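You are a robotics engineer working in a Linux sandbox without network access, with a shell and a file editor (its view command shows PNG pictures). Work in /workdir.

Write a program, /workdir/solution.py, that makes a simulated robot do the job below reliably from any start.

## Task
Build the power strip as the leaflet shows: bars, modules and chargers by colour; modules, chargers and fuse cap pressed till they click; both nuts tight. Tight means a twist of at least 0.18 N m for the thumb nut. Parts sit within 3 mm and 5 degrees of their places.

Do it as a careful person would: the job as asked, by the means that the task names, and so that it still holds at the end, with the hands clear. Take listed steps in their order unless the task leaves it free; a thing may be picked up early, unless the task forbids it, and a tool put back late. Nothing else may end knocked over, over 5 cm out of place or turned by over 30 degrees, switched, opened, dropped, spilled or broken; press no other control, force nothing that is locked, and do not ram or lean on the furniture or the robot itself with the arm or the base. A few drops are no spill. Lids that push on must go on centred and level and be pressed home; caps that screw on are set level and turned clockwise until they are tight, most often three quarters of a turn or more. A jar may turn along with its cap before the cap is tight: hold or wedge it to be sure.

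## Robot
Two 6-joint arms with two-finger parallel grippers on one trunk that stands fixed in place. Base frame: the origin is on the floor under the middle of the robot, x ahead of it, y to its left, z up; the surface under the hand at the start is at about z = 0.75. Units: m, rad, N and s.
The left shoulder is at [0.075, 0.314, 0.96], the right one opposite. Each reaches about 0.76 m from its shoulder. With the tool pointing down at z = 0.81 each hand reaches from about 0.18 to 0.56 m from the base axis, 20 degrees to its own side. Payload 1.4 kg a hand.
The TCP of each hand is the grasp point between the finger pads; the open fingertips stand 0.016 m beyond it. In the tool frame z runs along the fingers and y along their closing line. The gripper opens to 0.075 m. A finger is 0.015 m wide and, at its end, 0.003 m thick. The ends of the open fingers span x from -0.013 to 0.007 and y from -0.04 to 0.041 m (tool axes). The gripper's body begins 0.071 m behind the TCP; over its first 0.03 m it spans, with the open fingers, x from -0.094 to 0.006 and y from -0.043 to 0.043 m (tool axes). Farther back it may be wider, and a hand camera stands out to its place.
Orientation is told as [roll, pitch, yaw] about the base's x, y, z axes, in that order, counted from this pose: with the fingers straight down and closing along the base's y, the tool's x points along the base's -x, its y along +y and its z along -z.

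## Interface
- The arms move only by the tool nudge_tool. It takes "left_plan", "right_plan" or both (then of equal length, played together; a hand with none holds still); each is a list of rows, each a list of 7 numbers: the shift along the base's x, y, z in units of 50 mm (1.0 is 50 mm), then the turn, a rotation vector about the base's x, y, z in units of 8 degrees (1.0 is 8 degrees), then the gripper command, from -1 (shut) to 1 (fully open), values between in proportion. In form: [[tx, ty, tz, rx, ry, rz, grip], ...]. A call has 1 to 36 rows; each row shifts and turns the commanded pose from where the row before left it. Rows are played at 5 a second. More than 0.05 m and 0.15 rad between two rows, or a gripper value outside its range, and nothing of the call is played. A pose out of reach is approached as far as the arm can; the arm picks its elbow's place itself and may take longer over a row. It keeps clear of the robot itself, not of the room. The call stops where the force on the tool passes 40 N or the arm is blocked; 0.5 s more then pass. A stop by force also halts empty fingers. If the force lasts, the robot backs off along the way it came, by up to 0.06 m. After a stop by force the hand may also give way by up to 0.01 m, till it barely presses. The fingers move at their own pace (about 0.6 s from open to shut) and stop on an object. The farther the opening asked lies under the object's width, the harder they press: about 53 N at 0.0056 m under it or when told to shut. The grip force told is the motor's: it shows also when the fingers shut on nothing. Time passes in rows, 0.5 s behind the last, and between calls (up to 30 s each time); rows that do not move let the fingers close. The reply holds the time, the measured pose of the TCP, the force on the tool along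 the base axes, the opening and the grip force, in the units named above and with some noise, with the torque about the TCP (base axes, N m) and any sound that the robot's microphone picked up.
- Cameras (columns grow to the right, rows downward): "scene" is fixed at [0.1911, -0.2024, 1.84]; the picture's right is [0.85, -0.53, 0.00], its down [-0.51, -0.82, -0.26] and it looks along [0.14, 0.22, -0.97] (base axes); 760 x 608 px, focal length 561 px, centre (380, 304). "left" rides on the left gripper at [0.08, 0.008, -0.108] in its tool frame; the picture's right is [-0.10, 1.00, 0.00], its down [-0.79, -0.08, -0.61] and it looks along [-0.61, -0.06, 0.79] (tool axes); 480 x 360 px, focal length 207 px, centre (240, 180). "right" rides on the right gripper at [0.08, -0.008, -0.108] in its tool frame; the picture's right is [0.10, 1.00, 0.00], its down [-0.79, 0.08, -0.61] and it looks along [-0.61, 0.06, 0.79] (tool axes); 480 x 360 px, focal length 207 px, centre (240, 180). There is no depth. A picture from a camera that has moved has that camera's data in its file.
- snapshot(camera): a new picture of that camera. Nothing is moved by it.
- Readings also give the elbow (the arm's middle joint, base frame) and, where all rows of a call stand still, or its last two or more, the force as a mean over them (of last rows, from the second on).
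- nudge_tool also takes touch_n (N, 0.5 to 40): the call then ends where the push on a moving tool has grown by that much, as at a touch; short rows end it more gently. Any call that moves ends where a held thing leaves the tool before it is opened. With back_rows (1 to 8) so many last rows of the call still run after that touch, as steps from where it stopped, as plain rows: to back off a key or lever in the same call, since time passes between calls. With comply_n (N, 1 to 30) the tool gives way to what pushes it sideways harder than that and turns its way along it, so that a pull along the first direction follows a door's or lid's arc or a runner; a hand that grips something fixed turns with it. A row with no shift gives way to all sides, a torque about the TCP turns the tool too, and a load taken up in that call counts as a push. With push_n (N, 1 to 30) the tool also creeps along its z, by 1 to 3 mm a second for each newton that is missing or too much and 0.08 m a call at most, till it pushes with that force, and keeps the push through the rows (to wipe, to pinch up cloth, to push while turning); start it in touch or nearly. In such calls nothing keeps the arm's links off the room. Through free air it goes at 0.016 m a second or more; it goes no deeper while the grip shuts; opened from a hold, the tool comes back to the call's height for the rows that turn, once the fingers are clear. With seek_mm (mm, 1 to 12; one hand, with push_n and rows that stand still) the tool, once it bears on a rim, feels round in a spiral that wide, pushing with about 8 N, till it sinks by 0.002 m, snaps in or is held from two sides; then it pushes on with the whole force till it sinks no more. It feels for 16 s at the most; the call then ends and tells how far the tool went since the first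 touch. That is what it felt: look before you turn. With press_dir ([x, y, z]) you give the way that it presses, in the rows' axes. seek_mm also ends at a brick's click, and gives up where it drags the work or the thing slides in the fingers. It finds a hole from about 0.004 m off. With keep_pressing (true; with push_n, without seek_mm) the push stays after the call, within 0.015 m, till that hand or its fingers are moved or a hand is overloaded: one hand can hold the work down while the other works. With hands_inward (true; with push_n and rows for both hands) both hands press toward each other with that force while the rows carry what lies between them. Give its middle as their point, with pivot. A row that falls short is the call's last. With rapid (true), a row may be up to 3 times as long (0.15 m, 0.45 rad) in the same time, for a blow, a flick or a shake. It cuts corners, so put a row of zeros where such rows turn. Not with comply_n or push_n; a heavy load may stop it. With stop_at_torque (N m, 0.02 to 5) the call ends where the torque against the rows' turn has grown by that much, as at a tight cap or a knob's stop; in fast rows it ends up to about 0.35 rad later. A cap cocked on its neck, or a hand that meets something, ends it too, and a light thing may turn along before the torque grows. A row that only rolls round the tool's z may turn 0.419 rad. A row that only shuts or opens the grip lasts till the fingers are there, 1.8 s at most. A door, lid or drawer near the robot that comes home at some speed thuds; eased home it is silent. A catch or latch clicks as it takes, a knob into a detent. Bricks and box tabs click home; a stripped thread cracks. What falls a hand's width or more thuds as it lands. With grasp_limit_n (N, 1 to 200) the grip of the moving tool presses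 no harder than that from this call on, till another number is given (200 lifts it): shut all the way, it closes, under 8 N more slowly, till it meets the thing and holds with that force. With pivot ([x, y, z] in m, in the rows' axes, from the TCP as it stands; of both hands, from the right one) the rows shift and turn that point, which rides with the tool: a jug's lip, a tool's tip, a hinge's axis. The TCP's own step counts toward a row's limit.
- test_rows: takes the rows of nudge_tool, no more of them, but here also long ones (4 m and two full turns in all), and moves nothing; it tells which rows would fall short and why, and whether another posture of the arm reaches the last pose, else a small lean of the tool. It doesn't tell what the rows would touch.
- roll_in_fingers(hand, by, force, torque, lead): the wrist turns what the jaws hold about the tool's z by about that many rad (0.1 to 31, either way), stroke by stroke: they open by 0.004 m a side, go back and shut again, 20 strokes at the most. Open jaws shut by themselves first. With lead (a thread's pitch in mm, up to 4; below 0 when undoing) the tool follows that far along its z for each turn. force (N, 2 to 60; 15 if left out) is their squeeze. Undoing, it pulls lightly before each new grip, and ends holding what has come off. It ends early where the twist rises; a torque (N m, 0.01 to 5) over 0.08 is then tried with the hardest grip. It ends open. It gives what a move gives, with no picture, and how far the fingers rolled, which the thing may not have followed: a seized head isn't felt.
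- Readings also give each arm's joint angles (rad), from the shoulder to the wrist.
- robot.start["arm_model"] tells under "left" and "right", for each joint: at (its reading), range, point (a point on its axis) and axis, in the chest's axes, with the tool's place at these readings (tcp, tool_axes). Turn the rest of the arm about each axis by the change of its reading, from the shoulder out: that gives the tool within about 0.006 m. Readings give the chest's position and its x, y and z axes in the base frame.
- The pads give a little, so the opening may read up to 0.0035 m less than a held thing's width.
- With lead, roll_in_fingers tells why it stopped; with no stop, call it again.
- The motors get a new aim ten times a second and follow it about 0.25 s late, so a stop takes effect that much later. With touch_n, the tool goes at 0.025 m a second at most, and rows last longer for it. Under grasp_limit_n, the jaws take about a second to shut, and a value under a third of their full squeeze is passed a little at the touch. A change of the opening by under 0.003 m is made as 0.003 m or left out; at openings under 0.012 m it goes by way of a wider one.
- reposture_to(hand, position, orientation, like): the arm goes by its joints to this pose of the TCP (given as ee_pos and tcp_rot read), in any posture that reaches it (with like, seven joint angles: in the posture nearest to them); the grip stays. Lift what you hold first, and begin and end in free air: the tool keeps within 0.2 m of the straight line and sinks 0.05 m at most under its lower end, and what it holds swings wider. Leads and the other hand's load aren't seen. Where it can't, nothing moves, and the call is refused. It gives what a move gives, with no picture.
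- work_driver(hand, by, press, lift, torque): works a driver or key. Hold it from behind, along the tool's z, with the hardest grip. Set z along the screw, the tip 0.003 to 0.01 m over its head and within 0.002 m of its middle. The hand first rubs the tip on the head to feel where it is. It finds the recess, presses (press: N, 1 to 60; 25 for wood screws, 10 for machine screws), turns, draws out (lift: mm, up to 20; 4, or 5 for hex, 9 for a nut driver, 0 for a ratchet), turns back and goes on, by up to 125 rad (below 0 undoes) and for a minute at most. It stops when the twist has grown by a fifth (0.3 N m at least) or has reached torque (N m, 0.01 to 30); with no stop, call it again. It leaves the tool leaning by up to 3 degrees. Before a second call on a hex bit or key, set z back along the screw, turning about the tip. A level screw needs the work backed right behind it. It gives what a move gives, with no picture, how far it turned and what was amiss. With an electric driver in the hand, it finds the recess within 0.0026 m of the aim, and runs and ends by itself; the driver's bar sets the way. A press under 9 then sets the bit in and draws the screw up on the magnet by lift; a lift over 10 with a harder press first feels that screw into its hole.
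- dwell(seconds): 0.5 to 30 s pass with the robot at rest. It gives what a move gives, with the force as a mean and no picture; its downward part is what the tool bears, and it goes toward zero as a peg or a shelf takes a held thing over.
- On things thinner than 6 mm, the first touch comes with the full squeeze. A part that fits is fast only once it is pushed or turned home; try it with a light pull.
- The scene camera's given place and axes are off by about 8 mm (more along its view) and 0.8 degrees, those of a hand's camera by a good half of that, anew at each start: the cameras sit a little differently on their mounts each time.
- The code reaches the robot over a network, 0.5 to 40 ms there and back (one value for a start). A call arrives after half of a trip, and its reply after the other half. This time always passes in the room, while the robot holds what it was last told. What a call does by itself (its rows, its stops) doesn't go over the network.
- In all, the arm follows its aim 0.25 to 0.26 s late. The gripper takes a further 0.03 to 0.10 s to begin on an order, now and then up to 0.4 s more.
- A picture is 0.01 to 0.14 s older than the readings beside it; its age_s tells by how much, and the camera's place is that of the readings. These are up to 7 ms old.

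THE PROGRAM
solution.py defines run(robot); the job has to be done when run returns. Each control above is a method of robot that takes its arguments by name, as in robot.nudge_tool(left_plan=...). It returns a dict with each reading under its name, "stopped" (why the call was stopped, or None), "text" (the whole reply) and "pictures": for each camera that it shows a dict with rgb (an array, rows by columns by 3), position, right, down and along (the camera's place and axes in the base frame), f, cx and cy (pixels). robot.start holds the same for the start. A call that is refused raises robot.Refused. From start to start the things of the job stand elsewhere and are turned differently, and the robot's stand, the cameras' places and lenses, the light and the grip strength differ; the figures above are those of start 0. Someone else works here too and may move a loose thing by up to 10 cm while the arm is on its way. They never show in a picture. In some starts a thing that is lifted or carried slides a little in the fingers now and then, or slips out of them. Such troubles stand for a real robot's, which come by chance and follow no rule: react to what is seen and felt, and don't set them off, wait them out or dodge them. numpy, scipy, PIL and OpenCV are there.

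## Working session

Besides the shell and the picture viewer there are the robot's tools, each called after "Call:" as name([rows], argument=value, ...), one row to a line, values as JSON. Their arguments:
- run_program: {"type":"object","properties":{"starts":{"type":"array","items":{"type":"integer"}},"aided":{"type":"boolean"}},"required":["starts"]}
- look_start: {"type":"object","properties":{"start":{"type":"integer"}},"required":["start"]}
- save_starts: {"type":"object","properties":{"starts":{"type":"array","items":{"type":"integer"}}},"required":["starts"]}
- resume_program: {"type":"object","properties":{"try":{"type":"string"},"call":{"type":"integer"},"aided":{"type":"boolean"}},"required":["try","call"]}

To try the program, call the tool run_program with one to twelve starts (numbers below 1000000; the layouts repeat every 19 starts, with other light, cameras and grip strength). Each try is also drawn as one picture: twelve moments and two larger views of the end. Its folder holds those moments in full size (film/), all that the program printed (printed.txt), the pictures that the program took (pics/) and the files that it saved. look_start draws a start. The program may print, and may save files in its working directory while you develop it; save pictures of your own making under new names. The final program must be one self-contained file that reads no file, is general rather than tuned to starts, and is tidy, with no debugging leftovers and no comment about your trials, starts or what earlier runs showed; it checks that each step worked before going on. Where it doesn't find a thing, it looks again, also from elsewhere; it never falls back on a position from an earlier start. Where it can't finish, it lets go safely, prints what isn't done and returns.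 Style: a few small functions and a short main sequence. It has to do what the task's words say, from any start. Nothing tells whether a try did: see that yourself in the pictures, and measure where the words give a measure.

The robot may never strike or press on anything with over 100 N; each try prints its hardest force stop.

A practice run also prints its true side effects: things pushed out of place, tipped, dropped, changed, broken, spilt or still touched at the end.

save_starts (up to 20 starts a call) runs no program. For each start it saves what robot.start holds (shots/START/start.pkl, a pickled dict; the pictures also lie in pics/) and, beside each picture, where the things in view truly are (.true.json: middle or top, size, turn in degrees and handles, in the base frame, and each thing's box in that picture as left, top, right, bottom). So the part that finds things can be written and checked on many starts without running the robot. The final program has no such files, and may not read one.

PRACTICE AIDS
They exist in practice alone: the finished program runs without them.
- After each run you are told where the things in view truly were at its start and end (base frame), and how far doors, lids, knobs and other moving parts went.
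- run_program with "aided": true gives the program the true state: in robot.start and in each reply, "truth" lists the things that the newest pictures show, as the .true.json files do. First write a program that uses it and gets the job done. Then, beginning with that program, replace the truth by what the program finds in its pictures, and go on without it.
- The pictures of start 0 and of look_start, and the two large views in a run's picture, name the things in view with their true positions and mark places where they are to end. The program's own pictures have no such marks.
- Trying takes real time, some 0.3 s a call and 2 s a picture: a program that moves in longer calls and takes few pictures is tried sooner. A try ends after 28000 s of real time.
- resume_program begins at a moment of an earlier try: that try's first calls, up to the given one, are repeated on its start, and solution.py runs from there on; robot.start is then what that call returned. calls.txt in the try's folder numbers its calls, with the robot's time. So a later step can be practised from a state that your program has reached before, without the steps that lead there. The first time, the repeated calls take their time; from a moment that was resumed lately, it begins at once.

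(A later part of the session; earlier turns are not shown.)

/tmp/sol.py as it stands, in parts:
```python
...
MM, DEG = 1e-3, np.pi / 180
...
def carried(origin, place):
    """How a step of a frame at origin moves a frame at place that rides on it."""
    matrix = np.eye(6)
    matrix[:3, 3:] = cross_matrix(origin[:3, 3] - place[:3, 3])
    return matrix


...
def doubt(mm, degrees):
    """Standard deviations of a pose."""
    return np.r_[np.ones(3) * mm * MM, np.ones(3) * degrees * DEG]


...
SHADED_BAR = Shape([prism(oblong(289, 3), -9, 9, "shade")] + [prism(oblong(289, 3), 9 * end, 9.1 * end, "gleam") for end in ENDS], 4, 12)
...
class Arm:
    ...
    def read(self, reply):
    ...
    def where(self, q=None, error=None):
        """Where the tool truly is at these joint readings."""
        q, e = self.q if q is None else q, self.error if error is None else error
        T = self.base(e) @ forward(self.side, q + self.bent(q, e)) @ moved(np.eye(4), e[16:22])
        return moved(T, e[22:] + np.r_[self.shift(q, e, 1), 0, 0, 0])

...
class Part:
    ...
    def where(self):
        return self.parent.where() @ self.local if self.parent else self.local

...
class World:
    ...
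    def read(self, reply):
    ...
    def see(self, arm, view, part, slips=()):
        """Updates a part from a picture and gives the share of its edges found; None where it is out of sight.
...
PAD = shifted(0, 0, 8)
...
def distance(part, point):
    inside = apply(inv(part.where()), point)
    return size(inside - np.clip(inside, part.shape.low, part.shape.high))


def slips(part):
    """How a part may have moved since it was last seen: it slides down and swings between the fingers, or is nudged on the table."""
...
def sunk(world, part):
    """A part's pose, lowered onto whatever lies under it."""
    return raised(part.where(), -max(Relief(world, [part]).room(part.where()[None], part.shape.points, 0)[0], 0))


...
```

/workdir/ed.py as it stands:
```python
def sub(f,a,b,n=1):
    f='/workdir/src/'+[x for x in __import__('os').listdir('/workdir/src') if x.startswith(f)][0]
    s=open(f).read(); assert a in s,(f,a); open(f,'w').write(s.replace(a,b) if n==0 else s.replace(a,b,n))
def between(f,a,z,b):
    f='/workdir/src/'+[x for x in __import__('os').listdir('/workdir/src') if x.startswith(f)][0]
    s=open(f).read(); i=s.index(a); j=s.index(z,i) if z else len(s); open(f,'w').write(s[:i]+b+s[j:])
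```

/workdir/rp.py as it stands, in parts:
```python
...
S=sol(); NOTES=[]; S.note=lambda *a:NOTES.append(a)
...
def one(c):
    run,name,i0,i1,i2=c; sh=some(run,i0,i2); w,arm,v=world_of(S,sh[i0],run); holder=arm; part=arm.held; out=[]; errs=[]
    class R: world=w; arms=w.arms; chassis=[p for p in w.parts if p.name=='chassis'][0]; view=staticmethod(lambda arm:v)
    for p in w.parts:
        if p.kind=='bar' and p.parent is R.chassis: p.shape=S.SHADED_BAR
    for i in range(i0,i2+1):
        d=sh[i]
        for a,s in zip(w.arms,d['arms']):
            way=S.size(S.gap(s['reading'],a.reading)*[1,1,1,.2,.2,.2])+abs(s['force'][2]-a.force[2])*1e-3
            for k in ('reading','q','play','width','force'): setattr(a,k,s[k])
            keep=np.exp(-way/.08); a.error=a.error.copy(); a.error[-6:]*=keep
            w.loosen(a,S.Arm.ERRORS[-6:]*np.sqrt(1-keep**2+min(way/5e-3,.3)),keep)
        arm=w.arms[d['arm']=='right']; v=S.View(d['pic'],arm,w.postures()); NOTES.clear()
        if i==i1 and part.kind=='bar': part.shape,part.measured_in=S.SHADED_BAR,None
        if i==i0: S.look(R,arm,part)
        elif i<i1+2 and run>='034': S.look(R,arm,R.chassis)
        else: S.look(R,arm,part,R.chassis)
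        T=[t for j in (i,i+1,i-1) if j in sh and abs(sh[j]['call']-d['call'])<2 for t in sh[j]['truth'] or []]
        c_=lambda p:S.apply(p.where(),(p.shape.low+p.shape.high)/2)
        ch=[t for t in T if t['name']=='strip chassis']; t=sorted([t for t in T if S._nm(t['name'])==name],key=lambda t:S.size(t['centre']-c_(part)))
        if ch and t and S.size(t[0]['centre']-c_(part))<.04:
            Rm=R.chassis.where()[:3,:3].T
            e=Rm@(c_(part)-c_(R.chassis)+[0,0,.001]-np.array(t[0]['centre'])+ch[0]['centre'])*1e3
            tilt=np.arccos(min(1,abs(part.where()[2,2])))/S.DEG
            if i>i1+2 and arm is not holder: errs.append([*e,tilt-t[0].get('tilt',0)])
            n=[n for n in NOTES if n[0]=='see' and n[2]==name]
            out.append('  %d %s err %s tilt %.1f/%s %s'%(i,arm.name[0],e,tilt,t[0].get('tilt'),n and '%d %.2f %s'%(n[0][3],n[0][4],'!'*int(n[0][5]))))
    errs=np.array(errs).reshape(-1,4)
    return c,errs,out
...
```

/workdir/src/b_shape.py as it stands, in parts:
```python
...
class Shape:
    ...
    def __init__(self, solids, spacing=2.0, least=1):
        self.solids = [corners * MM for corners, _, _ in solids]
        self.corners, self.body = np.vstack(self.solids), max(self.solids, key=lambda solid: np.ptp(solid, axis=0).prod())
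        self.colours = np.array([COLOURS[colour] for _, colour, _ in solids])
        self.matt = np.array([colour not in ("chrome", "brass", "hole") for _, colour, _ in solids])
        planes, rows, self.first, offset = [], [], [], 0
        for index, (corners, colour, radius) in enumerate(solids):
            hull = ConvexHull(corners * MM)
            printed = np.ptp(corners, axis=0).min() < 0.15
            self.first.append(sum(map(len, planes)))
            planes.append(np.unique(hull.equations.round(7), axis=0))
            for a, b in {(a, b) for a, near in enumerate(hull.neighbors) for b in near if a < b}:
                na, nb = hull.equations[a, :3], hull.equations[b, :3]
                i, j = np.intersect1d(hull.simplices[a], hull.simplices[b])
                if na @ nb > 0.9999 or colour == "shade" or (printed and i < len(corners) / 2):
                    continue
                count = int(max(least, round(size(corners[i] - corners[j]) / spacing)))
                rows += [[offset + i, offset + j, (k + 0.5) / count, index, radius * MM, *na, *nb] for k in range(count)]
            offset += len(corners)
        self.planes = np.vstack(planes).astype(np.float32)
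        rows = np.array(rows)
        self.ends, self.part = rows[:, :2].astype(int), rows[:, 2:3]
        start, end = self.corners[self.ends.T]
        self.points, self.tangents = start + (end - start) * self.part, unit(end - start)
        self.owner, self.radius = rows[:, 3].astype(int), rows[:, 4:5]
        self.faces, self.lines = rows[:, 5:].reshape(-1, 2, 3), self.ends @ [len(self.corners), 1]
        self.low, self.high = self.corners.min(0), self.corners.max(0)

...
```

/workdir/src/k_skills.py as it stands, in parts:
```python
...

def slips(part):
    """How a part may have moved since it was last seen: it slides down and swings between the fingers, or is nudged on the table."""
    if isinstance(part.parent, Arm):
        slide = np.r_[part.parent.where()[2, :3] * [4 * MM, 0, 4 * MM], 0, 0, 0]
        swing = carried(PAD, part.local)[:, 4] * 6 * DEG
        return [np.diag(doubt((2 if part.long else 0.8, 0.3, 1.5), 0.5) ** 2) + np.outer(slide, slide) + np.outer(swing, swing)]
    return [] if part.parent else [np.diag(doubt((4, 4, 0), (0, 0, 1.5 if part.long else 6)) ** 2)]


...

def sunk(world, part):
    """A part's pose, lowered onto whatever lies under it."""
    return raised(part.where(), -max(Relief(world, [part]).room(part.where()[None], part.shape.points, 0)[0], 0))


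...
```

View /workdir/v/a.png

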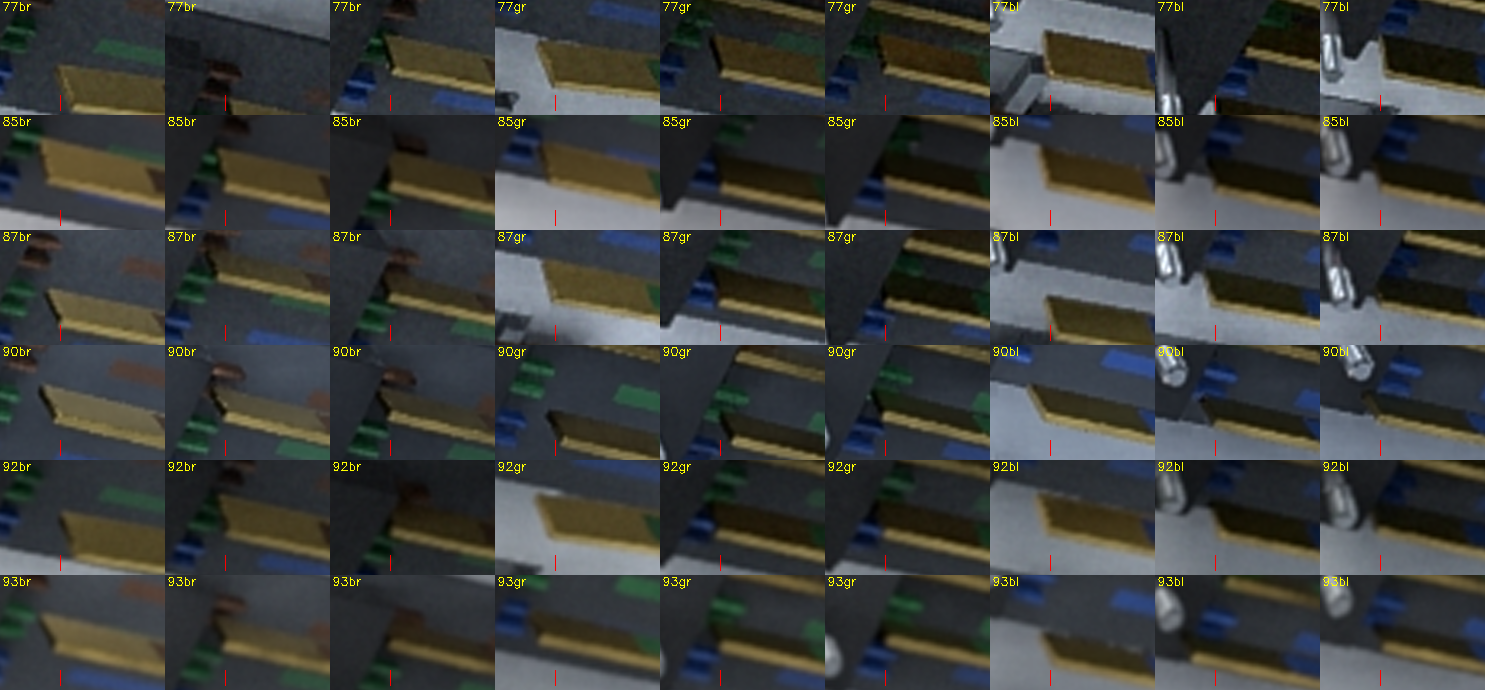

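```bash
cd /workdir && export OMP_NUM_THREADS=1 && cat ed.py && cp -r src /tmp/src_034 && python3 - <<'E'
from ed import *
between('k','def slips(part):','def sunk(','''def slips(part, eye=None):
    """How a part may have moved since it was last seen: it slides down and swings between the fingers, or is nudged on the table.

    Left out is what this eye could not tell: a hand sees its own bar edge on, and a shaded bar shows no ends."""
    if not isinstance(part.parent, Arm):
        return [] if part.parent else [np.diag(doubt((4, 4, 0), (0, 0, 1.5 if part.long else 6)) ** 2)]
    slide = np.r_[part.parent.where()[2, :3] * [4 * MM, 0, 4 * MM], 0, 0, 0]
    swing = carried(PAD, part.local)[:, 4] * 6 * DEG
    if part.kind == "bar" and eye is part.parent:
        return []
    if part.shape is SHADED_BAR:
        return [np.diag(doubt(0.2, 0.2) ** 2) + np.outer(swing, swing) / 4]
    return [np.diag(doubt((2 if part.long else 0.8, 0.3, 1.5), 0.5) ** 2) + np.outer(slide, slide) + np.outer(swing, swing)]


def look(rig, arm, *wanted):
    """Measures the wanted things and those near a hand in a new picture. Gives those that are where they should be."""
    view, world = rig.view(arm), rig.world
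    near = [p for p in world.parts if p.kind != "leaflet" and (p in wanted or distance(p, arm.where()[:3, 3]) < 0.08)]
    seen = [p for p in sorted(near, key=lambda p: p is not arm.held) if (world.see(arm, view, p, slips(p, arm)) or 0) >= p.proof]
    return seen + [part.parent for part in seen]


''')
sub('b','or colour == "shade" or (printed','or colour == "shade" or (colour == "gleam" and corners[i, 0] == corners[j, 0]) or (printed')
s=open('rp.py').read()
s=s.replace("if i==i1 and part.kind=='bar'","if i==i1+2 and part.kind=='bar'").replace("        elif i<i1+2 and run>='034': S.look(R,arm,R.chassis)\n","")
open('rp.py','w').write(s)
E
time python3 rp.py '\w+ bar' 034
```

```text
def sub(f,a,b,n=1):
    f='/workdir/src/'+[x for x in __import__('os').listdir('/workdir/src') if x.startswith(f)][0]
    s=open(f).read(); assert a in s,(f,a); open(f,'w').write(s.replace(a,b) if n==0 else s.replace(a,b,n))
def between(f,a,z,b):
    f='/workdir/src/'+[x for x in __import__('os').listdir('/workdir/src') if x.startswith(f)][0]
    s=open(f).read(); i=s.index(a); j=s.index(z,i) if z else len(s); open(f,'w').write(s[:i]+b+s[j:])
77 brown bar (25, 26, 56) first [-2.1  0.6 -1.8  0.6] rms [4.  0.4 1.8 0.5] max [5.2 0.7 2.2 1. ]
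77 green bar (246, 247, 277) first [ 0.6 -0.9  1.2  0.7] rms [0.9 0.5 0.7 1.1] max [1.8 0.9 1.2 2.1]
77 blue bar (302, 303, 333) first [ 0.2 -0.5  0.9 -0.4] rms [1.2 0.8 0.6 0.8] max [1.9 1.5 1.2 1.9]
79 brown bar (25, 26, 45) first [-0.5 -0.3  1.2 -0.4] rms [1.6 0.1 0.6 0.7] max [2.3 0.3 1.2 1.3]
79 green bar (55, 56, 77) first [-0.4 -0.4 -0.6 -0. ] rms [0.3 0.4 0.4 0.7] max [0.6 0.9 0.6 1.4]
79 blue bar (83, 84, 101) first [ 0.5  0.6  0.1 -0.7] rms [0.4 0.3 0.6 1.1] max [0.6 0.6 1.  1.4]
81 brown bar (25, 26, 43) first [ 1.1 -1.   2.7 -0.6] rms [1.  1.2 2.  0.7] max [1.3 1.5 2.7 1.1]
81 green bar (49, 50, 71) first [-1.1  0.3  0.4  0.8] rms [0.7 0.2 0.4 1.2] max [1.1 0.4 0.6 1.8]
81 blue bar (80, 81, 108) first [ 0.4 -0.4  0.7 -1.1] rms [1.8 0.5 0.5 0.8] max [2.5 0.9 0.9 1.1]
83 brown bar (25, 26, 45) first [-0.  -0.3 -1.  -0.4] rms [0.4 0.4 1.2 0.7] max [0.8 0.6 1.7 0.9]
85 brown bar (25, 26, 45) first [-1.4  0.5 -1.5 -0.4] rms [1.9 0.3 1.7 0.9] max [2.3 0.7 2.1 1.3]
85 green bar (51, 52, 82) first [-0.7  0.3 -0.7 -0.4] rms [1.1 0.4 1.1 1.3] max [2.  0.7 1.5 2.8]
85 blue bar (103, 104, 127) first [ 0.4  0.   0.5 -0.2] rms [0.6 0.5 0.3 0.3] max [1.1 0.8 0.6 0.8]
86 brown bar (25, 26, 47) first [-0.7 -0.2  0.5  0.1] rms [0.8 0.3 0.6 0.7] max [1.2 0.5 1.  1.3]
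87 brown bar (25, 26, 56) first [ 0.4 -0.5  1.8  1.4] rms [0.7 0.6 1.  1.6] max [1.4 1.  1.8 2.5]
87 green bar (77, 78, 95) first [-0.9  0.2 -0.4  0.3] rms [1.4 0.5 0.6 0.5] max [2.2 1.2 1.  0.8]
87 blue bar (101, 102, 123) first [0.5 0.7 0.1 0.7] rms [0.7 0.8 0.7 0.7] max [1.6 1.2 1.1 1. ]
90 brown bar (25, 26, 49) first [-0.8 -0.  -0.1 -0.7] rms [1.4 0.3 0.3 0.5] max [1.8 0.5 0.7 0.7]
90 green bar (55, 56, 81) first [ 0.6  0.4  0.5 -1.3] rms [1.  0.4 1.1 1.6] max [1.6 0.6 1.7 2.2]
90 blue bar (93, 94, 115) first [-0.   0.1 -0.4 -0.3] rms [0.5 0.6 0.5 0.7] max [0.8 0.8 0.9 1.2]
92 brown bar (25, 26, 45) first [-1.6 -0.1 -0.3  0.3] rms [1.7 0.3 0.4 0.8] max [2.  0.7 0.8 1.4]
92 green bar (51, 52, 81) first [-1.5 -0.2 -0.4  0.8] rms [2.5 0.4 0.4 1.1] max [3.6 0.7 0.7 1.7]
92 blue bar (87, 88, 109) first [-1.4  0.2 -0.3  0.6] rms [0.8 0.6 1.1 0.4] max [1.6 1.1 1.6 0.8]
93 brown bar (25, 26, 43) first [-1.5  0.4  1.3  0.1] rms [1.8 0.3 0.6 0.4] max [2.6 0.5 1.3 0.6]
93 green bar (49, 50, 77) first [-0.4  0.1  0.1 -0.8] rms [1.6 0.3 0.4 0.5] max [2.3 0.7 0.8 0.9]
93 blue bar (83, 84, 114) first [ 0.6  0.8 -0.3  0.2] rms [0.5 0.6 0.4 0.8] max [0.9 0.8 0.8 1.7]
mean rms [1.21, 0.47, 0.77, 0.82]
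real	1m33.190s
user	2m57.275s
sys	0m2.468s
```

```bash
cd /workdir && export OMP_NUM_THREADS=1 && N=13 python3 rp.py 'brown bar' 034_start77 034_start93 -v;  N=15 python3 rp.py 'green bar' 034_start92 -v; python3 sh.py 034_start77 25 26 28 34 -s 1.7 -k 2
```

```text
77 brown bar (25, 26, 39) first [-2.1  0.6 -1.8  0.6] rms [3.2 0.4 1.8 0.6] max [4.2 0.6 2.  1. ]
  25 l err [-0.   0.7  0.2] tilt 13.1/14 108 0.84 
  26 r err [-2.8  1.1 -1.3] tilt 3.7/4 344 0.95 
  27 l err [-2.2  0.8 -1.7] tilt 4.5/4 118 0.75 
  28 l err [-2.1  0.6 -1.6] tilt 4.5/4 54 0.51 
  29 r err [-2.1  0.6 -1.8] tilt 4.6/4 75 0.77 
  30 l err [-2.3  0.6 -2.1] tilt 2.0/1 56 0.52 
  31 r err [-2.4  0.6 -1.8] tilt 2.0/1 73 0.64 
  32 l err [-2.5  0.1 -1.8] tilt 2.9/2 55 0.72 
  33 r err [-2.8  0.1 -1.6] tilt 2.9/2 70 0.92 
  34 l err [-2.8  0.2 -1.9] tilt 3.2/3 54 0.64 
  35 r err [-2.9  0.1 -2. ] tilt 3.1/3 70 0.89 
  36 l err [-4.  -0.1 -1.8] tilt 1.2/1 55 0.55 
  37 r err [-4.2 -0.1 -1.6] tilt 1.1/1 75 0.92 
  38 l err [-3.8  0.5 -2. ] tilt 0.5/1 54 0.38 
  39 r err [-4.   0.5 -1.8] tilt 0.5/1 77 0.66 
93 brown bar (25, 26, 39) first [-1.5  0.4  1.3  0.1] rms [1.5 0.3 0.6 0.4] max [1.9 0.4 1.3 0.6]
  25 l err [-2.2  0.2 -0.6] tilt 0.3/1 129 0.95 
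  26 r err [-1.1  0.6  1.4] tilt 1.2/1 291 0.68 
  27 l err [-1.5  0.4  1.2] tilt 1.2/1 128 0.92 
  28 l err [-1.5  0.3  1.2] tilt 1.1/1 66 0.91 
  29 r err [-1.5  0.4  1.3] tilt 1.1/1 65 0.46 
  30 l err [-0.7  0.3  1. ] tilt 1.8/2 65 0.84 
  31 r err [-0.7  0.2  0.3] tilt 1.4/2 65 0.86 
  32 l err [-1.2 -0.3  0.3] tilt 1.1/1 65 0.88 
  33 r err [-1.1 -0.3  0.2] tilt 0.9/1 65 0.86 
  34 l err [-1.9 -0.2 -0.1] tilt 0.6/1 65 0.91 
  35 r err [-1.9 -0.3 -0.1] tilt 0.5/1 65 0.88 
  36 l err [-1.4  0.2  0.5] tilt 0.5/1 65 0.87 
  37 r err [-1.4  0.2  0.5] tilt 0.4/1 65 0.86 
  38 l err [-1.9 -0.1  0.4] tilt 0.7/1 65 0.86 
  39 r err [-1.9 -0.1  0.2] tilt 0.6/1 65 0.89 
mean rms [2.33, 0.35, 1.19, 0.53]
92 green bar (51, 52, 67) first [-1.5 -0.2 -0.4  0.8] rms [1.9 0.4 0.4 0.8] max [2.7 0.7 0.7 1.2]
  51 l err [-1.5  1.6 -0.5] tilt 13.4/14 137 0.97 
  52 r err [-2.1  0.4 -0.5] tilt 3.3/3 344 0.64 
  53 l err [-1.4 -0.1  0. ] tilt 3.6/3 144 0.97 
  54 l err [-1.4 -0.1 -0. ] tilt 3.7/3 69 0.65 
  55 r err [-1.5 -0.2 -0.4] tilt 3.8/3 75 0.71 
  56 l err [-1.3  0.2  0.1] tilt 0.3/1 68 0.78 
  57 r err [-1.2  0.2 -0.2] tilt 0.2/1 82 0.94 
  58 l err [-1.8  0.  -0.6] tilt 0.6/1 68 0.79 
  59 r err [-1.9  0.1 -0.4] tilt 0.6/1 84 0.88 
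  60 l err [-1.8  0.7 -0.8] tilt 1.1/0 68 0.82 
  61 r err [-1.8  0.7 -0.7] tilt 1.2/0 90 0.92 
  62 l err [-2.5 -0.1 -0.1] tilt 1.5/1 68 0.77 
  63 r err [-2.7 -0.   0. ] tilt 1.6/1 88 0.91 
  64 l err [-2.   0.6 -0.1] tilt 0.7/0 68 0.82 
  65 r err [-2.1  0.6  0.1] tilt 0.7/0 83 0.94 
  66 l err [-2.1  0.3 -0.7] tilt 0.3/1 68 0.81 
  67 r err [-2.2  0.3 -0.7] tilt 0.4/1 84 0.90 
mean rms [1.94, 0.39, 0.44, 0.77]
```

View /workdir/v/a.png

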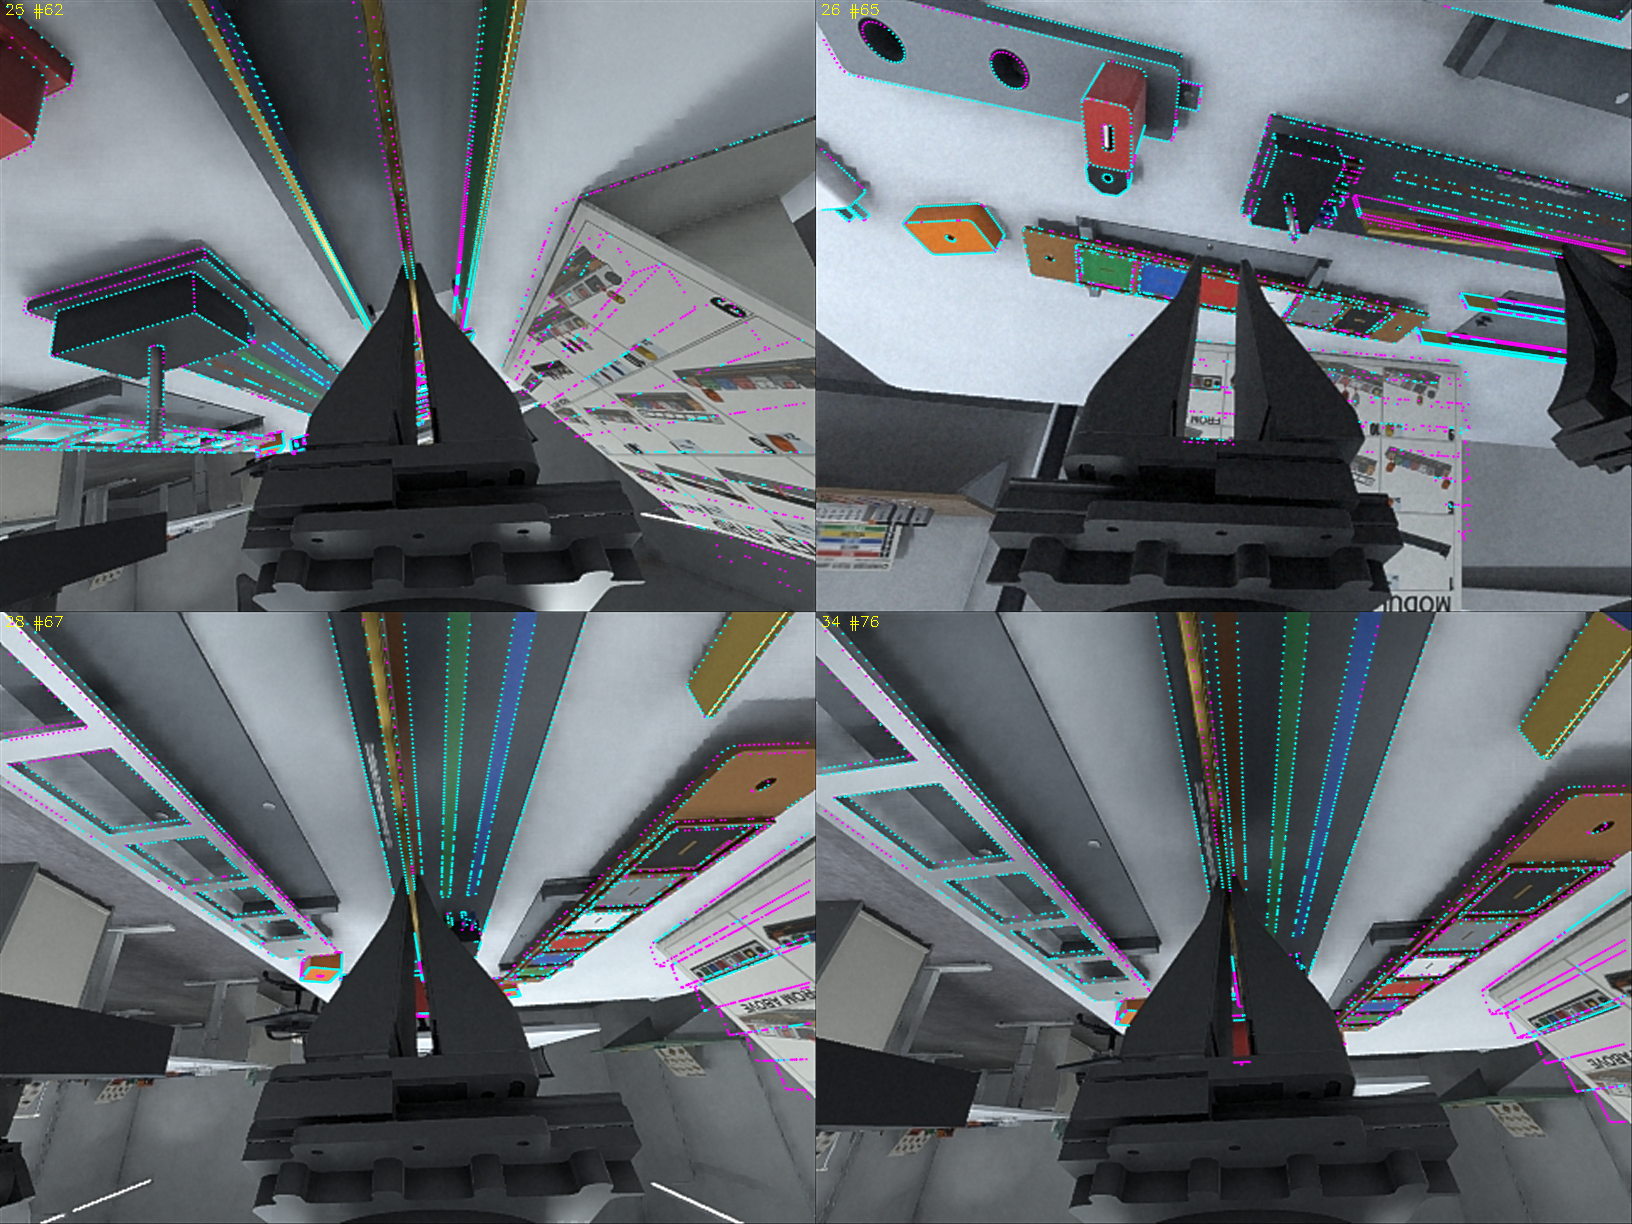

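```bash
cd /workdir && wc -c src/*.py && cat src/k_skills.py
```

```text
 2256 src/a_geo.py
 3615 src/b_shape.py
 5568 src/c_parts.py
10715 src/d_view.py
 3393 src/dbg.py
 8371 src/e_arm.py
 7654 src/f_world.py
 3975 src/g_motion.py
10754 src/h_find.py
 9692 src/i_plan.py
 4942 src/j_survey.py
18082 src/k_skills.py
 1777 src/y_job.py
  486 src/z_final.py
  769 src/z_main.py
92049 total
# ---------------------------------------------------------------- picking up and setting down

def backed(hand, height):
    """A tool pose drawn up along the fingers' faces."""
    return moved(hand, unit(Z - hand[2, 1] * hand[:3, 1]) * height)


def park(rig, arm):
    if not arm.held and size(gap(arm.where(), lookout(arm, *PARKED))[:3]) > 0.04:
        rig.follow(arm, route(rig.world, arm, lookout(arm, *PARKED)))


def travel(rig, arm, T):
    park(rig, rig.arms[arm.side > 0])
    rig.follow(arm, route(rig.world, arm, T), rest=2)


def distance(part, point):
    inside = apply(inv(part.where()), point)
    return size(inside - np.clip(inside, part.shape.low, part.shape.high))


def slips(part, eye=None):
    """How a part may have moved since it was last seen: it slides down and swings between the fingers, or is nudged on the table.

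    Left out is what this eye could not tell: a hand sees its own bar edge on, and a shaded bar shows no ends."""
    if not isinstance(part.parent, Arm):
        return [] if part.parent else [np.diag(doubt((4, 4, 0), (0, 0, 1.5 if part.long else 6)) ** 2)]
    slide = np.r_[part.parent.where()[2, :3] * [4 * MM, 0, 4 * MM], 0, 0, 0]
    swing = carried(PAD, part.local)[:, 4] * 6 * DEG
    if part.kind == "bar" and eye is part.parent:
        return []
    if part.shape is SHADED_BAR:
        return [np.diag(doubt(0.2, 0.2) ** 2) + np.outer(swing, swing) / 4]
    return [np.diag(doubt((2 if part.long else 0.8, 0.3, 1.5), 0.5) ** 2) + np.outer(slide, slide) + np.outer(swing, swing)]


def look(rig, arm, *wanted):
    """Measures the wanted things and those near a hand in a new picture. Gives those that are where they should be."""
    view, world = rig.view(arm), rig.world
    near = [p for p in world.parts if p.kind != "leaflet" and (p in wanted or distance(p, arm.where()[:3, 3]) < 0.08)]
    seen = [p for p in sorted(near, key=lambda p: p is not arm.held) if (world.see(arm, view, p, slips(p, arm)) or 0) >= p.proof]
    return seen + [part.parent for part in seen]


def sunk(world, part):
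    """A part's pose, lowered onto whatever lies under it."""
    return raised(part.where(), -max(Relief(world, [part]).room(part.where()[None], part.shape.points, 0)[0], 0))


def find_again(rig, part):
    """Looks for a part around where it was last, then from ever more places."""
    last, views = sunk(rig.world, part), []
    posts = [(arm, lookout(arm, *place)) for arm in rig.arms for place in other_lookouts()]
    posts.sort(key=lambda post: size(post[1][:3, 3] - last[:3, 3]))
    part.shape, part.inspected = SHAPES[part.name], False
    for group, reach in ((posts[:4], 0.14), (posts[4:8], 0.3), (posts[8:], 2.0)):
        for arm, T in sorted(group, key=lambda post: post[0].side):
            travel(rig, arm, T)
            views.append(rig.view(arm))
        if identify(rig, views, part, size(GRID - last[:2, 3]) < reach):
            return
    with rig.world.looking_back():
        if not settle_on(rig.world, views, part, [(last, doubt(mm, mm)) for mm in (2, 5, 10)], part.proof):
            raise Trouble("it was not found")


def inspect(rig, arm, part):
    """Makes sure, from near by, that a part does not lie in a way that only looks alike."""
    part.inspected, before = True, part.where()
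    guesses = [(T, lying_doubt(part, 4, 4)) for T in lookalikes(part, before)]
    if len(guesses) > 1 and not part.long:
        views, known = [rig.view(arm)], rig.world.saved()
        if not settle_on(rig.world, views, part, guesses) or size(gap(part.where(), before)[3:]) < 1:
            return rig.world.restore(known)
        raise Trouble("it lies another way round")


def gape(world, part, hand, width):
    """How far the fingers can open around a part."""
    relief = Relief(world, [part])
    fitting = [extra for extra, margin in GAPES if relief.room(hand[None], fingers_at(width + extra), margin)[0] > 0]
    return min(width + max(fitting, default=GAPES[-1][0] + MM), OPEN)


def let_go(rig, arm, part):
    arm.held = None
    rig.grip(arm, gape(rig.world, part, arm.where(), arm.width + MM))
    rig.line(arm, backed(arm.where(), 0.045))


def approach(rig, arm, part, grasp, width):
    """Brings the open fingers around a part, looking at it on the way."""
    tips = apply(part.where() @ grasp, fingers_at(width + 0.025))[:, 2].min()
    clear = apply(part.where(), part.shape.corners)[:, 2].max() - tips + 6 * MM
    arm.opening = min(width + 0.025, OPEN)
    travel(rig, arm, backed(part.where() @ grasp, clear + 0.02))
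    if not part.inspected:
        inspect(rig, arm, part)
    for _ in range(2):
        if part not in look(rig, arm, part):
            rig.world.forget(part)
            raise Trouble("it is not where it was")
        arm.opening = gape(rig.world, part, part.where() @ grasp, width)
        rig.reach(arm, backed(part.where() @ grasp, clear), 1.5 * MM)
    rig.reach(arm, part.where() @ grasp, 1.2 * MM)
    if clear < 11 * MM:
        rig.line(arm, part.where() @ grasp, press=5, learn=0)


def holds(arm):
    return arm.held and arm.width > max(arm.held_width - 5 * MM, 0.8 * MM)


def lift(rig, arm):
    """Draws the held part up, ever harder if it sticks, and then out from under the robot's chest."""
    top = raised(arm.where(), 0.03)
    for pull in (0, 3, 6, 10, 15, 21):
        rig.line(arm, top, 0.006, press=-pull, learn=0)
        if arm.where()[2, 3] > top[2, 3] - 0.014:
            break
    else:
        raise Trouble("it is stuck")
    under = CHEST[:, 0].max() + 0.025 - apply(arm.held.where(), arm.held.shape.corners)[:, 0].min()
    if under > 0 or pull:
        rig.line(arm, moved(arm.where(), X * max(under, 0)))


def pick(rig, arm, part, taken, held, width):
    world, giver, tips = rig.world, part.parent, not np.allclose(taken, held)
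    part.taken = part.where() @ taken
    approach(rig, arm, part, taken, width)
    look(rig, arm); told(part)  #D
    part.home = part.home if giver in rig.arms else part.where()
    for squeeze in (6,) if tips else (15,) if width == 18 * MM else (15, 200) if part.long else (200,):
        rig.grip(arm, 0, squeeze)
    if not max(width - 4 * MM, MM) < arm.width < width + 4 * MM:
        raise Trouble("the fingers did not close on it")
    world.attach(part, arm, doubt((0.5, 4, 0.5), (40 if tips else 3, 1, 5)))
    world.expect(part, inv(held), doubt((50, 0.5, 50), (1, 50, 1)))
    arm.held, arm.held_width = part, width
    if giver in rig.arms:
        let_go(rig, giver, part)
    else:
        lift(rig, arm)
    if tips:
        rig.grip(arm, 0)
    if part not in look(rig, arm, part) and not (part.long and holds(arm)):
        raise Trouble("it is not held as it should be")
    told(part); note("in hand", gap(part.local, inv(held)), arm.width)  #D


def free_stops(rig, part):
    """Poses at which a small part can be left on the table: where it lies, or where other parts lay."""
    fallen = part.parent is None and part.tipped()
    if part.long or part.kind == "fuse" and not fallen:
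        return []
    rest = lying(part.shape, pose(axes=part.where()[:3, :3])) if fallen else usual_rests(part)[-1]
    spots = rig.spots + [part.where()[:2, 3]] * (part.parent is None)
    stops = np.array([pose([*spot, 0]) @ turned(Z, yaw) @ rest for spot in spots for yaw in range(0, 360, 15)])
    return list(stops[Relief(rig.world, [part]).room(stops, part.shape.points[::3], 4) > -MM])


def set_down(rig, arm, T):
    part = arm.held
    travel(rig, arm, raised(T, 0.02) @ inv(part.local))
    look(rig, arm)
    rig.reach(arm, raised(T, 5 * MM) @ inv(part.local), 1.5 * MM)
    rig.line(arm, T @ inv(part.local), 0.004, press=1.5, learn=0)
    part.shape = SHAPES[part.name]
    rig.world.put(part, None, T, lying_doubt(part, 3, 4))
    let_go(rig, arm, part)


def offer(rig, part):
    """Lifts a bar that lies flat by its edges and holds it up tilted, so that the other hand can take it by its faces."""
    T = part.where()
    side = 1 if T[1, 3] > 0 else -1
    lying_ahead = turned(Z, 90 * np.sign(T[1, 0]) - heading(T[:3, 0])) @ pose(axes=T[:3, :3])
    meeting = pose([0.35, -0.06 * side, 0.87]) @ turned(Z, -50 * side) @ turned(Y, -45) @ lying_ahead
    arm, grasp, _ = cheapest_way(rig.world, part, Grasps(part, [45 * side * np.sign(T[1, 0])]), [meeting], [])
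    pick(rig, arm, part, *grasp)
    travel(rig, arm, meeting @ inv(part.local))
    return Grasps(part, [-10 * side * np.sign(T[1, 0])])


def put_away(rig, arm):
    """Sets the held part down where it came from or on a free spot, or else right where it is."""
    part = arm.held
    stops = np.array([part.home, *free_stops(rig, part)])
    hands = stops @ inv(part.local)
    costs = reach_costs(arm, hands, 0.02) + crowd_costs(Relief(rig.world, [part]), hands, np.full(len(hands), arm.width))
    set_down(rig, arm, stops[costs.argmin()] if np.isfinite(costs.min()) else sunk(rig.world, part))


def free_hands(rig, for_good=False):
    """Empties the hands after trouble. On its way to its seat, a part that cannot be left on the table is kept for another try."""
    for arm in rig.arms:
        part = arm.held
        if holds(arm):
            rig.world.attach(part, arm, slips(part)[0])
            look(rig, arm, part)
            if for_good or part.seat is None or free_stops(rig, part):
                put_away(rig, arm)
        elif part or arm.opening == 0:
            if part:
                rig.world.attach(part, None, doubt(1, 1))
                rig.world.forget(part)
            let_go(rig, arm, part)


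# ---------------------------------------------------------------- putting in place

# For each kind: its height in place, how far above that it meets a rim, and is past it (mm), and the pushes that seat it (N).
CLICK = [14, 22, 29, 34, 34]
TIGHT = 0.36
FITS = {"bar": (17, 20, 4, [5]), "deck": (28, 41, 31, [4]), "module": (33.1, 4, 2, CLICK), "block": (33, 36, 28, [4]),
        "plate": (53, 16, 3, [6]), "nut": (61.4, 7.6, 2.5, [2]), "fuse": (49, 16, 14.5, [14, 22, 30, 30]), "cap": (61, 12, 3, CLICK),
        "charger": (61.4, 16, 12.5, CLICK)}


def seats(part, end=0):
    """The poses on the chassis at which a part is in its place."""
    colour = "black" if part.kind in ("fuse", "cap") else part.name.split()[0]
    x, y = (0, BARS[colour]) if part.kind == "bar" else (BAYS.get(colour, end * STUD), 0)
    yaws = range(0, 360, {"deck": 360, "nut": 15, "fuse": 15, "cap": 15}.get(part.kind, 180))
    rolls = (0, 180) if part.kind == "bar" else (0,)
    return [shifted(x, y, FITS[part.kind][0]) @ turned(Z, yaw) @ turned(X, roll) for yaw in yaws for roll in rolls]


def offset(rig, part, seat):
    return gap(inv(rig.chassis.where()) @ part.where(), seat)


def holding_at(rig, part, seat, step):
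    """The tool pose that holds a part this step away from its seat."""
    return rig.chassis.where() @ moved(seat, np.array(step)) @ inv(part.local)


def post_watcher(rig, arm, part, seat):
    """Brings the free hand's camera to where it sees a part go into its seat from the side."""
    place, worker = (rig.chassis.where() @ seat)[:3, 3], apply(holding_at(rig, part, seat, Z * 0), BULK_POINTS)
    y = arm.side * max(place[1] * arm.side + (0.22 if part.long else 0.17), (worker[:, 1] * arm.side).max() + 0.1, -0.02)
    posts = np.array([hand_pose([place[0] + 0.03 - pitch * 2 * MM, y, 0.89], -10 * arm.side, pitch) for pitch in (5, 15, 25, 35)])
    travel(rig, arm, posts[reach_costs(arm, posts).argmin()])
    return arm


def watch_strip(rig, eyes):
    """Makes sure that the strip is where it was, or finds where it has been moved."""
    before = rig.world.saved()
    for spread in (0, 10, 30, 60):
        rig.world.loosen(rig.chassis, doubt((spread, spread, 0), (0, 0, spread / 10)))
        if all(rig.chassis in look(rig, eye, rig.chassis) for eye in eyes[::-1]):
            return
        rig.world.restore(before)
    if not any(rig.chassis in look(rig, eye, rig.chassis) for eye in eyes):
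        raise Trouble("the chassis is not where it was")


def height_over(rig, part, seat):
    """How far a part's higher end is over its seat."""
    step = offset(rig, part, seat)
    return step[2] + abs(step[4]) * 0.135 * part.long


def press_home(rig, arm, eyes, seat, pushes):
    """Pushes the held part down ever harder. Tells whether it snapped in or, if it is not meant to, got all the way down."""
    rig.heard = ""
    rig.line(arm, holding_at(rig, arm.held, seat, Z * 0), 0.005, press=1, learn=0)
    note("  off", offset(rig, arm.held, seat))  #D
    for push in pushes:
        rig.follow(arm, [arm.q], rest=3, press=push, learn=0)
        if "snap" in rig.heard:
            break
    for ease in (3, 0.5)[push < 10:]:
        rig.follow(arm, [arm.q], press=ease, learn=0)
    rig.world.loosen(rig.chassis, doubt((1, 1, 0), (0, 0, 0.3)))
    for eye in eyes * (pushes is not CLICK):
        look(rig, eye, arm.held, rig.chassis)
    note("PRESSED", "snap" in rig.heard, push, offset(rig, arm.held, seat))  #D
    return "snap" in rig.heard if pushes is CLICK else height_over(rig, arm.held, seat) < 4 * MM


def work_in(rig, arm, eyes, seat):
    """Lowers the held part into its seat; where it lands on a rim, it hops to a new spot, ever farther out."""
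    part, misses, stalls, presses = arm.held, 0, 0, 0
    _, rim, depth, pushes = FITS[part.kind]
    while misses < 25 and presses < 8:
        for eye in eyes:
            look(rig, eye, part, rig.chassis)
        height = height_over(rig, part, seat)
        inside = height < (depth + min(0.4 * misses, 2.5)) * MM
        if inside and press_home(rig, arm, eyes, seat, pushes):
            return
        blocked = bool(inside or stalls > 1 or stalls and arm.force[2] > 1.8)
        misses, stalls, presses = misses + blocked, 0 if blocked else stalls, presses + inside
        slopes = rig.world.relative(part, rig.chassis)[1][:2]
        stride = np.linalg.cholesky(slopes @ rig.world.cov @ slopes.T / 6 + np.eye(2) * (0.27 * MM) ** 2)
        aside = stride @ [np.cos(2.4 * misses), np.sin(2.4 * misses)] * np.sqrt(max(misses + 2 * presses - 2, 0))
        drop = max((4 + 3 * stalls) * MM, 0.6 * (height - rim * MM))
        levels = height + np.r_[np.array([6, 6, 3, 0] * blocked) * MM, -drop / 2, -drop]
        rig.follow(arm, arm.joints_for([holding_at(rig, part, seat, [*aside, level]) for level in levels]),
                   learn=0.5 if height - drop > (rim + 2) * MM else np.array([0.4, 0.4, 0, 0, 0, 0.4]) * (not stalls))
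        stalls = stalls + 1 if height_over(rig, part, seat) > height - MM else 0
        note("  off", round(height * 1e3, 1), offset(rig, part, seat), aside * 1e3, blocked, arm.force)  #D
    raise Trouble("it does not go in")


def fit(rig, arm, part, seat):
    """Puts the held part into its seat, lets go, and checks that it has stayed there."""
    travel(rig, arm, holding_at(rig, part, seat, Z * (FITS[part.kind][1] + 25) * MM))
    eyes = [arm, post_watcher(rig, rig.arms[arm.side > 0], part, seat)]
    if part.kind == "bar":
        part.shape, part.measured_in = SHADED_BAR, None
    keep("over " + part.name, rig)  #D
    watch_strip(rig, eyes)
    work_in(rig, arm, eyes, seat)
    rig.world.attach(part, rig.chassis, doubt(1.5, 2))
    let_go(rig, arm, part)
    seen = any([part in look(rig, eye, part) for eye in eyes])
    note("PLACED", part.name, seen, offset(rig, part, seat)); told(part); told(rig.chassis)  #D
    if FITS[part.kind][3] is not CLICK and not (seen and offset(rig, part, seat)[2] < 4 * MM):
        raise Trouble("it does not sit in its place")
    rig.world.expect(part, seat, doubt((1, 0.5, 1), (0.3, 0.3, 30)) if part.kind in ("nut", "fuse", "cap") else doubt((1, 0.5, 0.3), (0.3, 0.3, 1)))
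    part.fitted = True


def twist_home(rig, arm):
    """Twists ever harder; tells whether what is held withstands the twist of a tight nut."""
    for twist in np.arange(0.5, 1.5, 0.1):
        rig.follow(arm, [arm.q], rest=2, press=2, twist=twist, learn=0)
        if arm.twist > TIGHT:
            return True
    return False


def tighten(rig, nut):
    """Screws a nut down by quarter turns till it is tight."""
    stroke = np.array([turned(Z, -angle) for angle in np.arange(0, 106, 7.5)])
    grasps = np.array([shifted(z=8) @ turned(Z, yaw) @ turned(Y, -pitch) @ DOWN @ inv(PAD)
                       for yaw in np.arange(22.5, 360, 45) for pitch in range(-10, 41, 5)])
    costs = np.array([reach_costs(arm, nut.where() @ stroke[:, None] @ grasps, 0.01).clip(0, 99).mean(0) for arm in rig.arms])
    arm, grasp = rig.arms[costs.min(1).argmin()], grasps[costs.min(0).argmin()]
    approach(rig, arm, nut, grasp, 26.4 * MM)
    joints, opening = arm.joints_for(nut.where() @ stroke[:13] @ grasp), arm.opening
    rig.world.put(nut, rig.chassis, raised(nut.seat, -4 * MM), doubt((0.5, 0.5, 2), (0.3, 0.3, 15)))
    for _ in range(50):
        rig.grip(arm, 0)
        nut.strokes += 1
        if rig.follow(arm, joints[1:], press=2, learn=0, stop_at_torque=0.15) and twist_home(rig, arm):
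            rig.follow(arm, [arm.q], learn=0)
            note("TIGHT", _, arm.twist)  #D
            if nut.strokes < 12:
                raise Trouble("it jams on its thread")
            return let_go(rig, arm, nut)
        rig.grip(arm, opening)
        rig.follow(arm, joints[size(joints - arm.q).argmin()::-1], learn=0.3)
    nut.fitted = False
    raise Trouble("it does not get tight")


def fetch(rig, part, places):
    """Takes a part up so that it can be brought to one of its places, if need be by way of spots from where it can be taken better."""
    part.seat, part.fitted = None, False
    for _ in range(4):
        grasps = offer(rig, part) if part.kind == "bar" and part.tipped() else Grasps(part)
        stops = free_stops(rig, part)
        arm, grasp, index = cheapest_way(rig.world, part, grasps, [rig.chassis.where() @ seat for seat in places], stops)
        pick(rig, arm, part, *grasp)
        if index < len(places):
            return places[index]
        set_down(rig, arm, stops[index - len(places)])
    raise Trouble("it cannot be taken the right way round")
```

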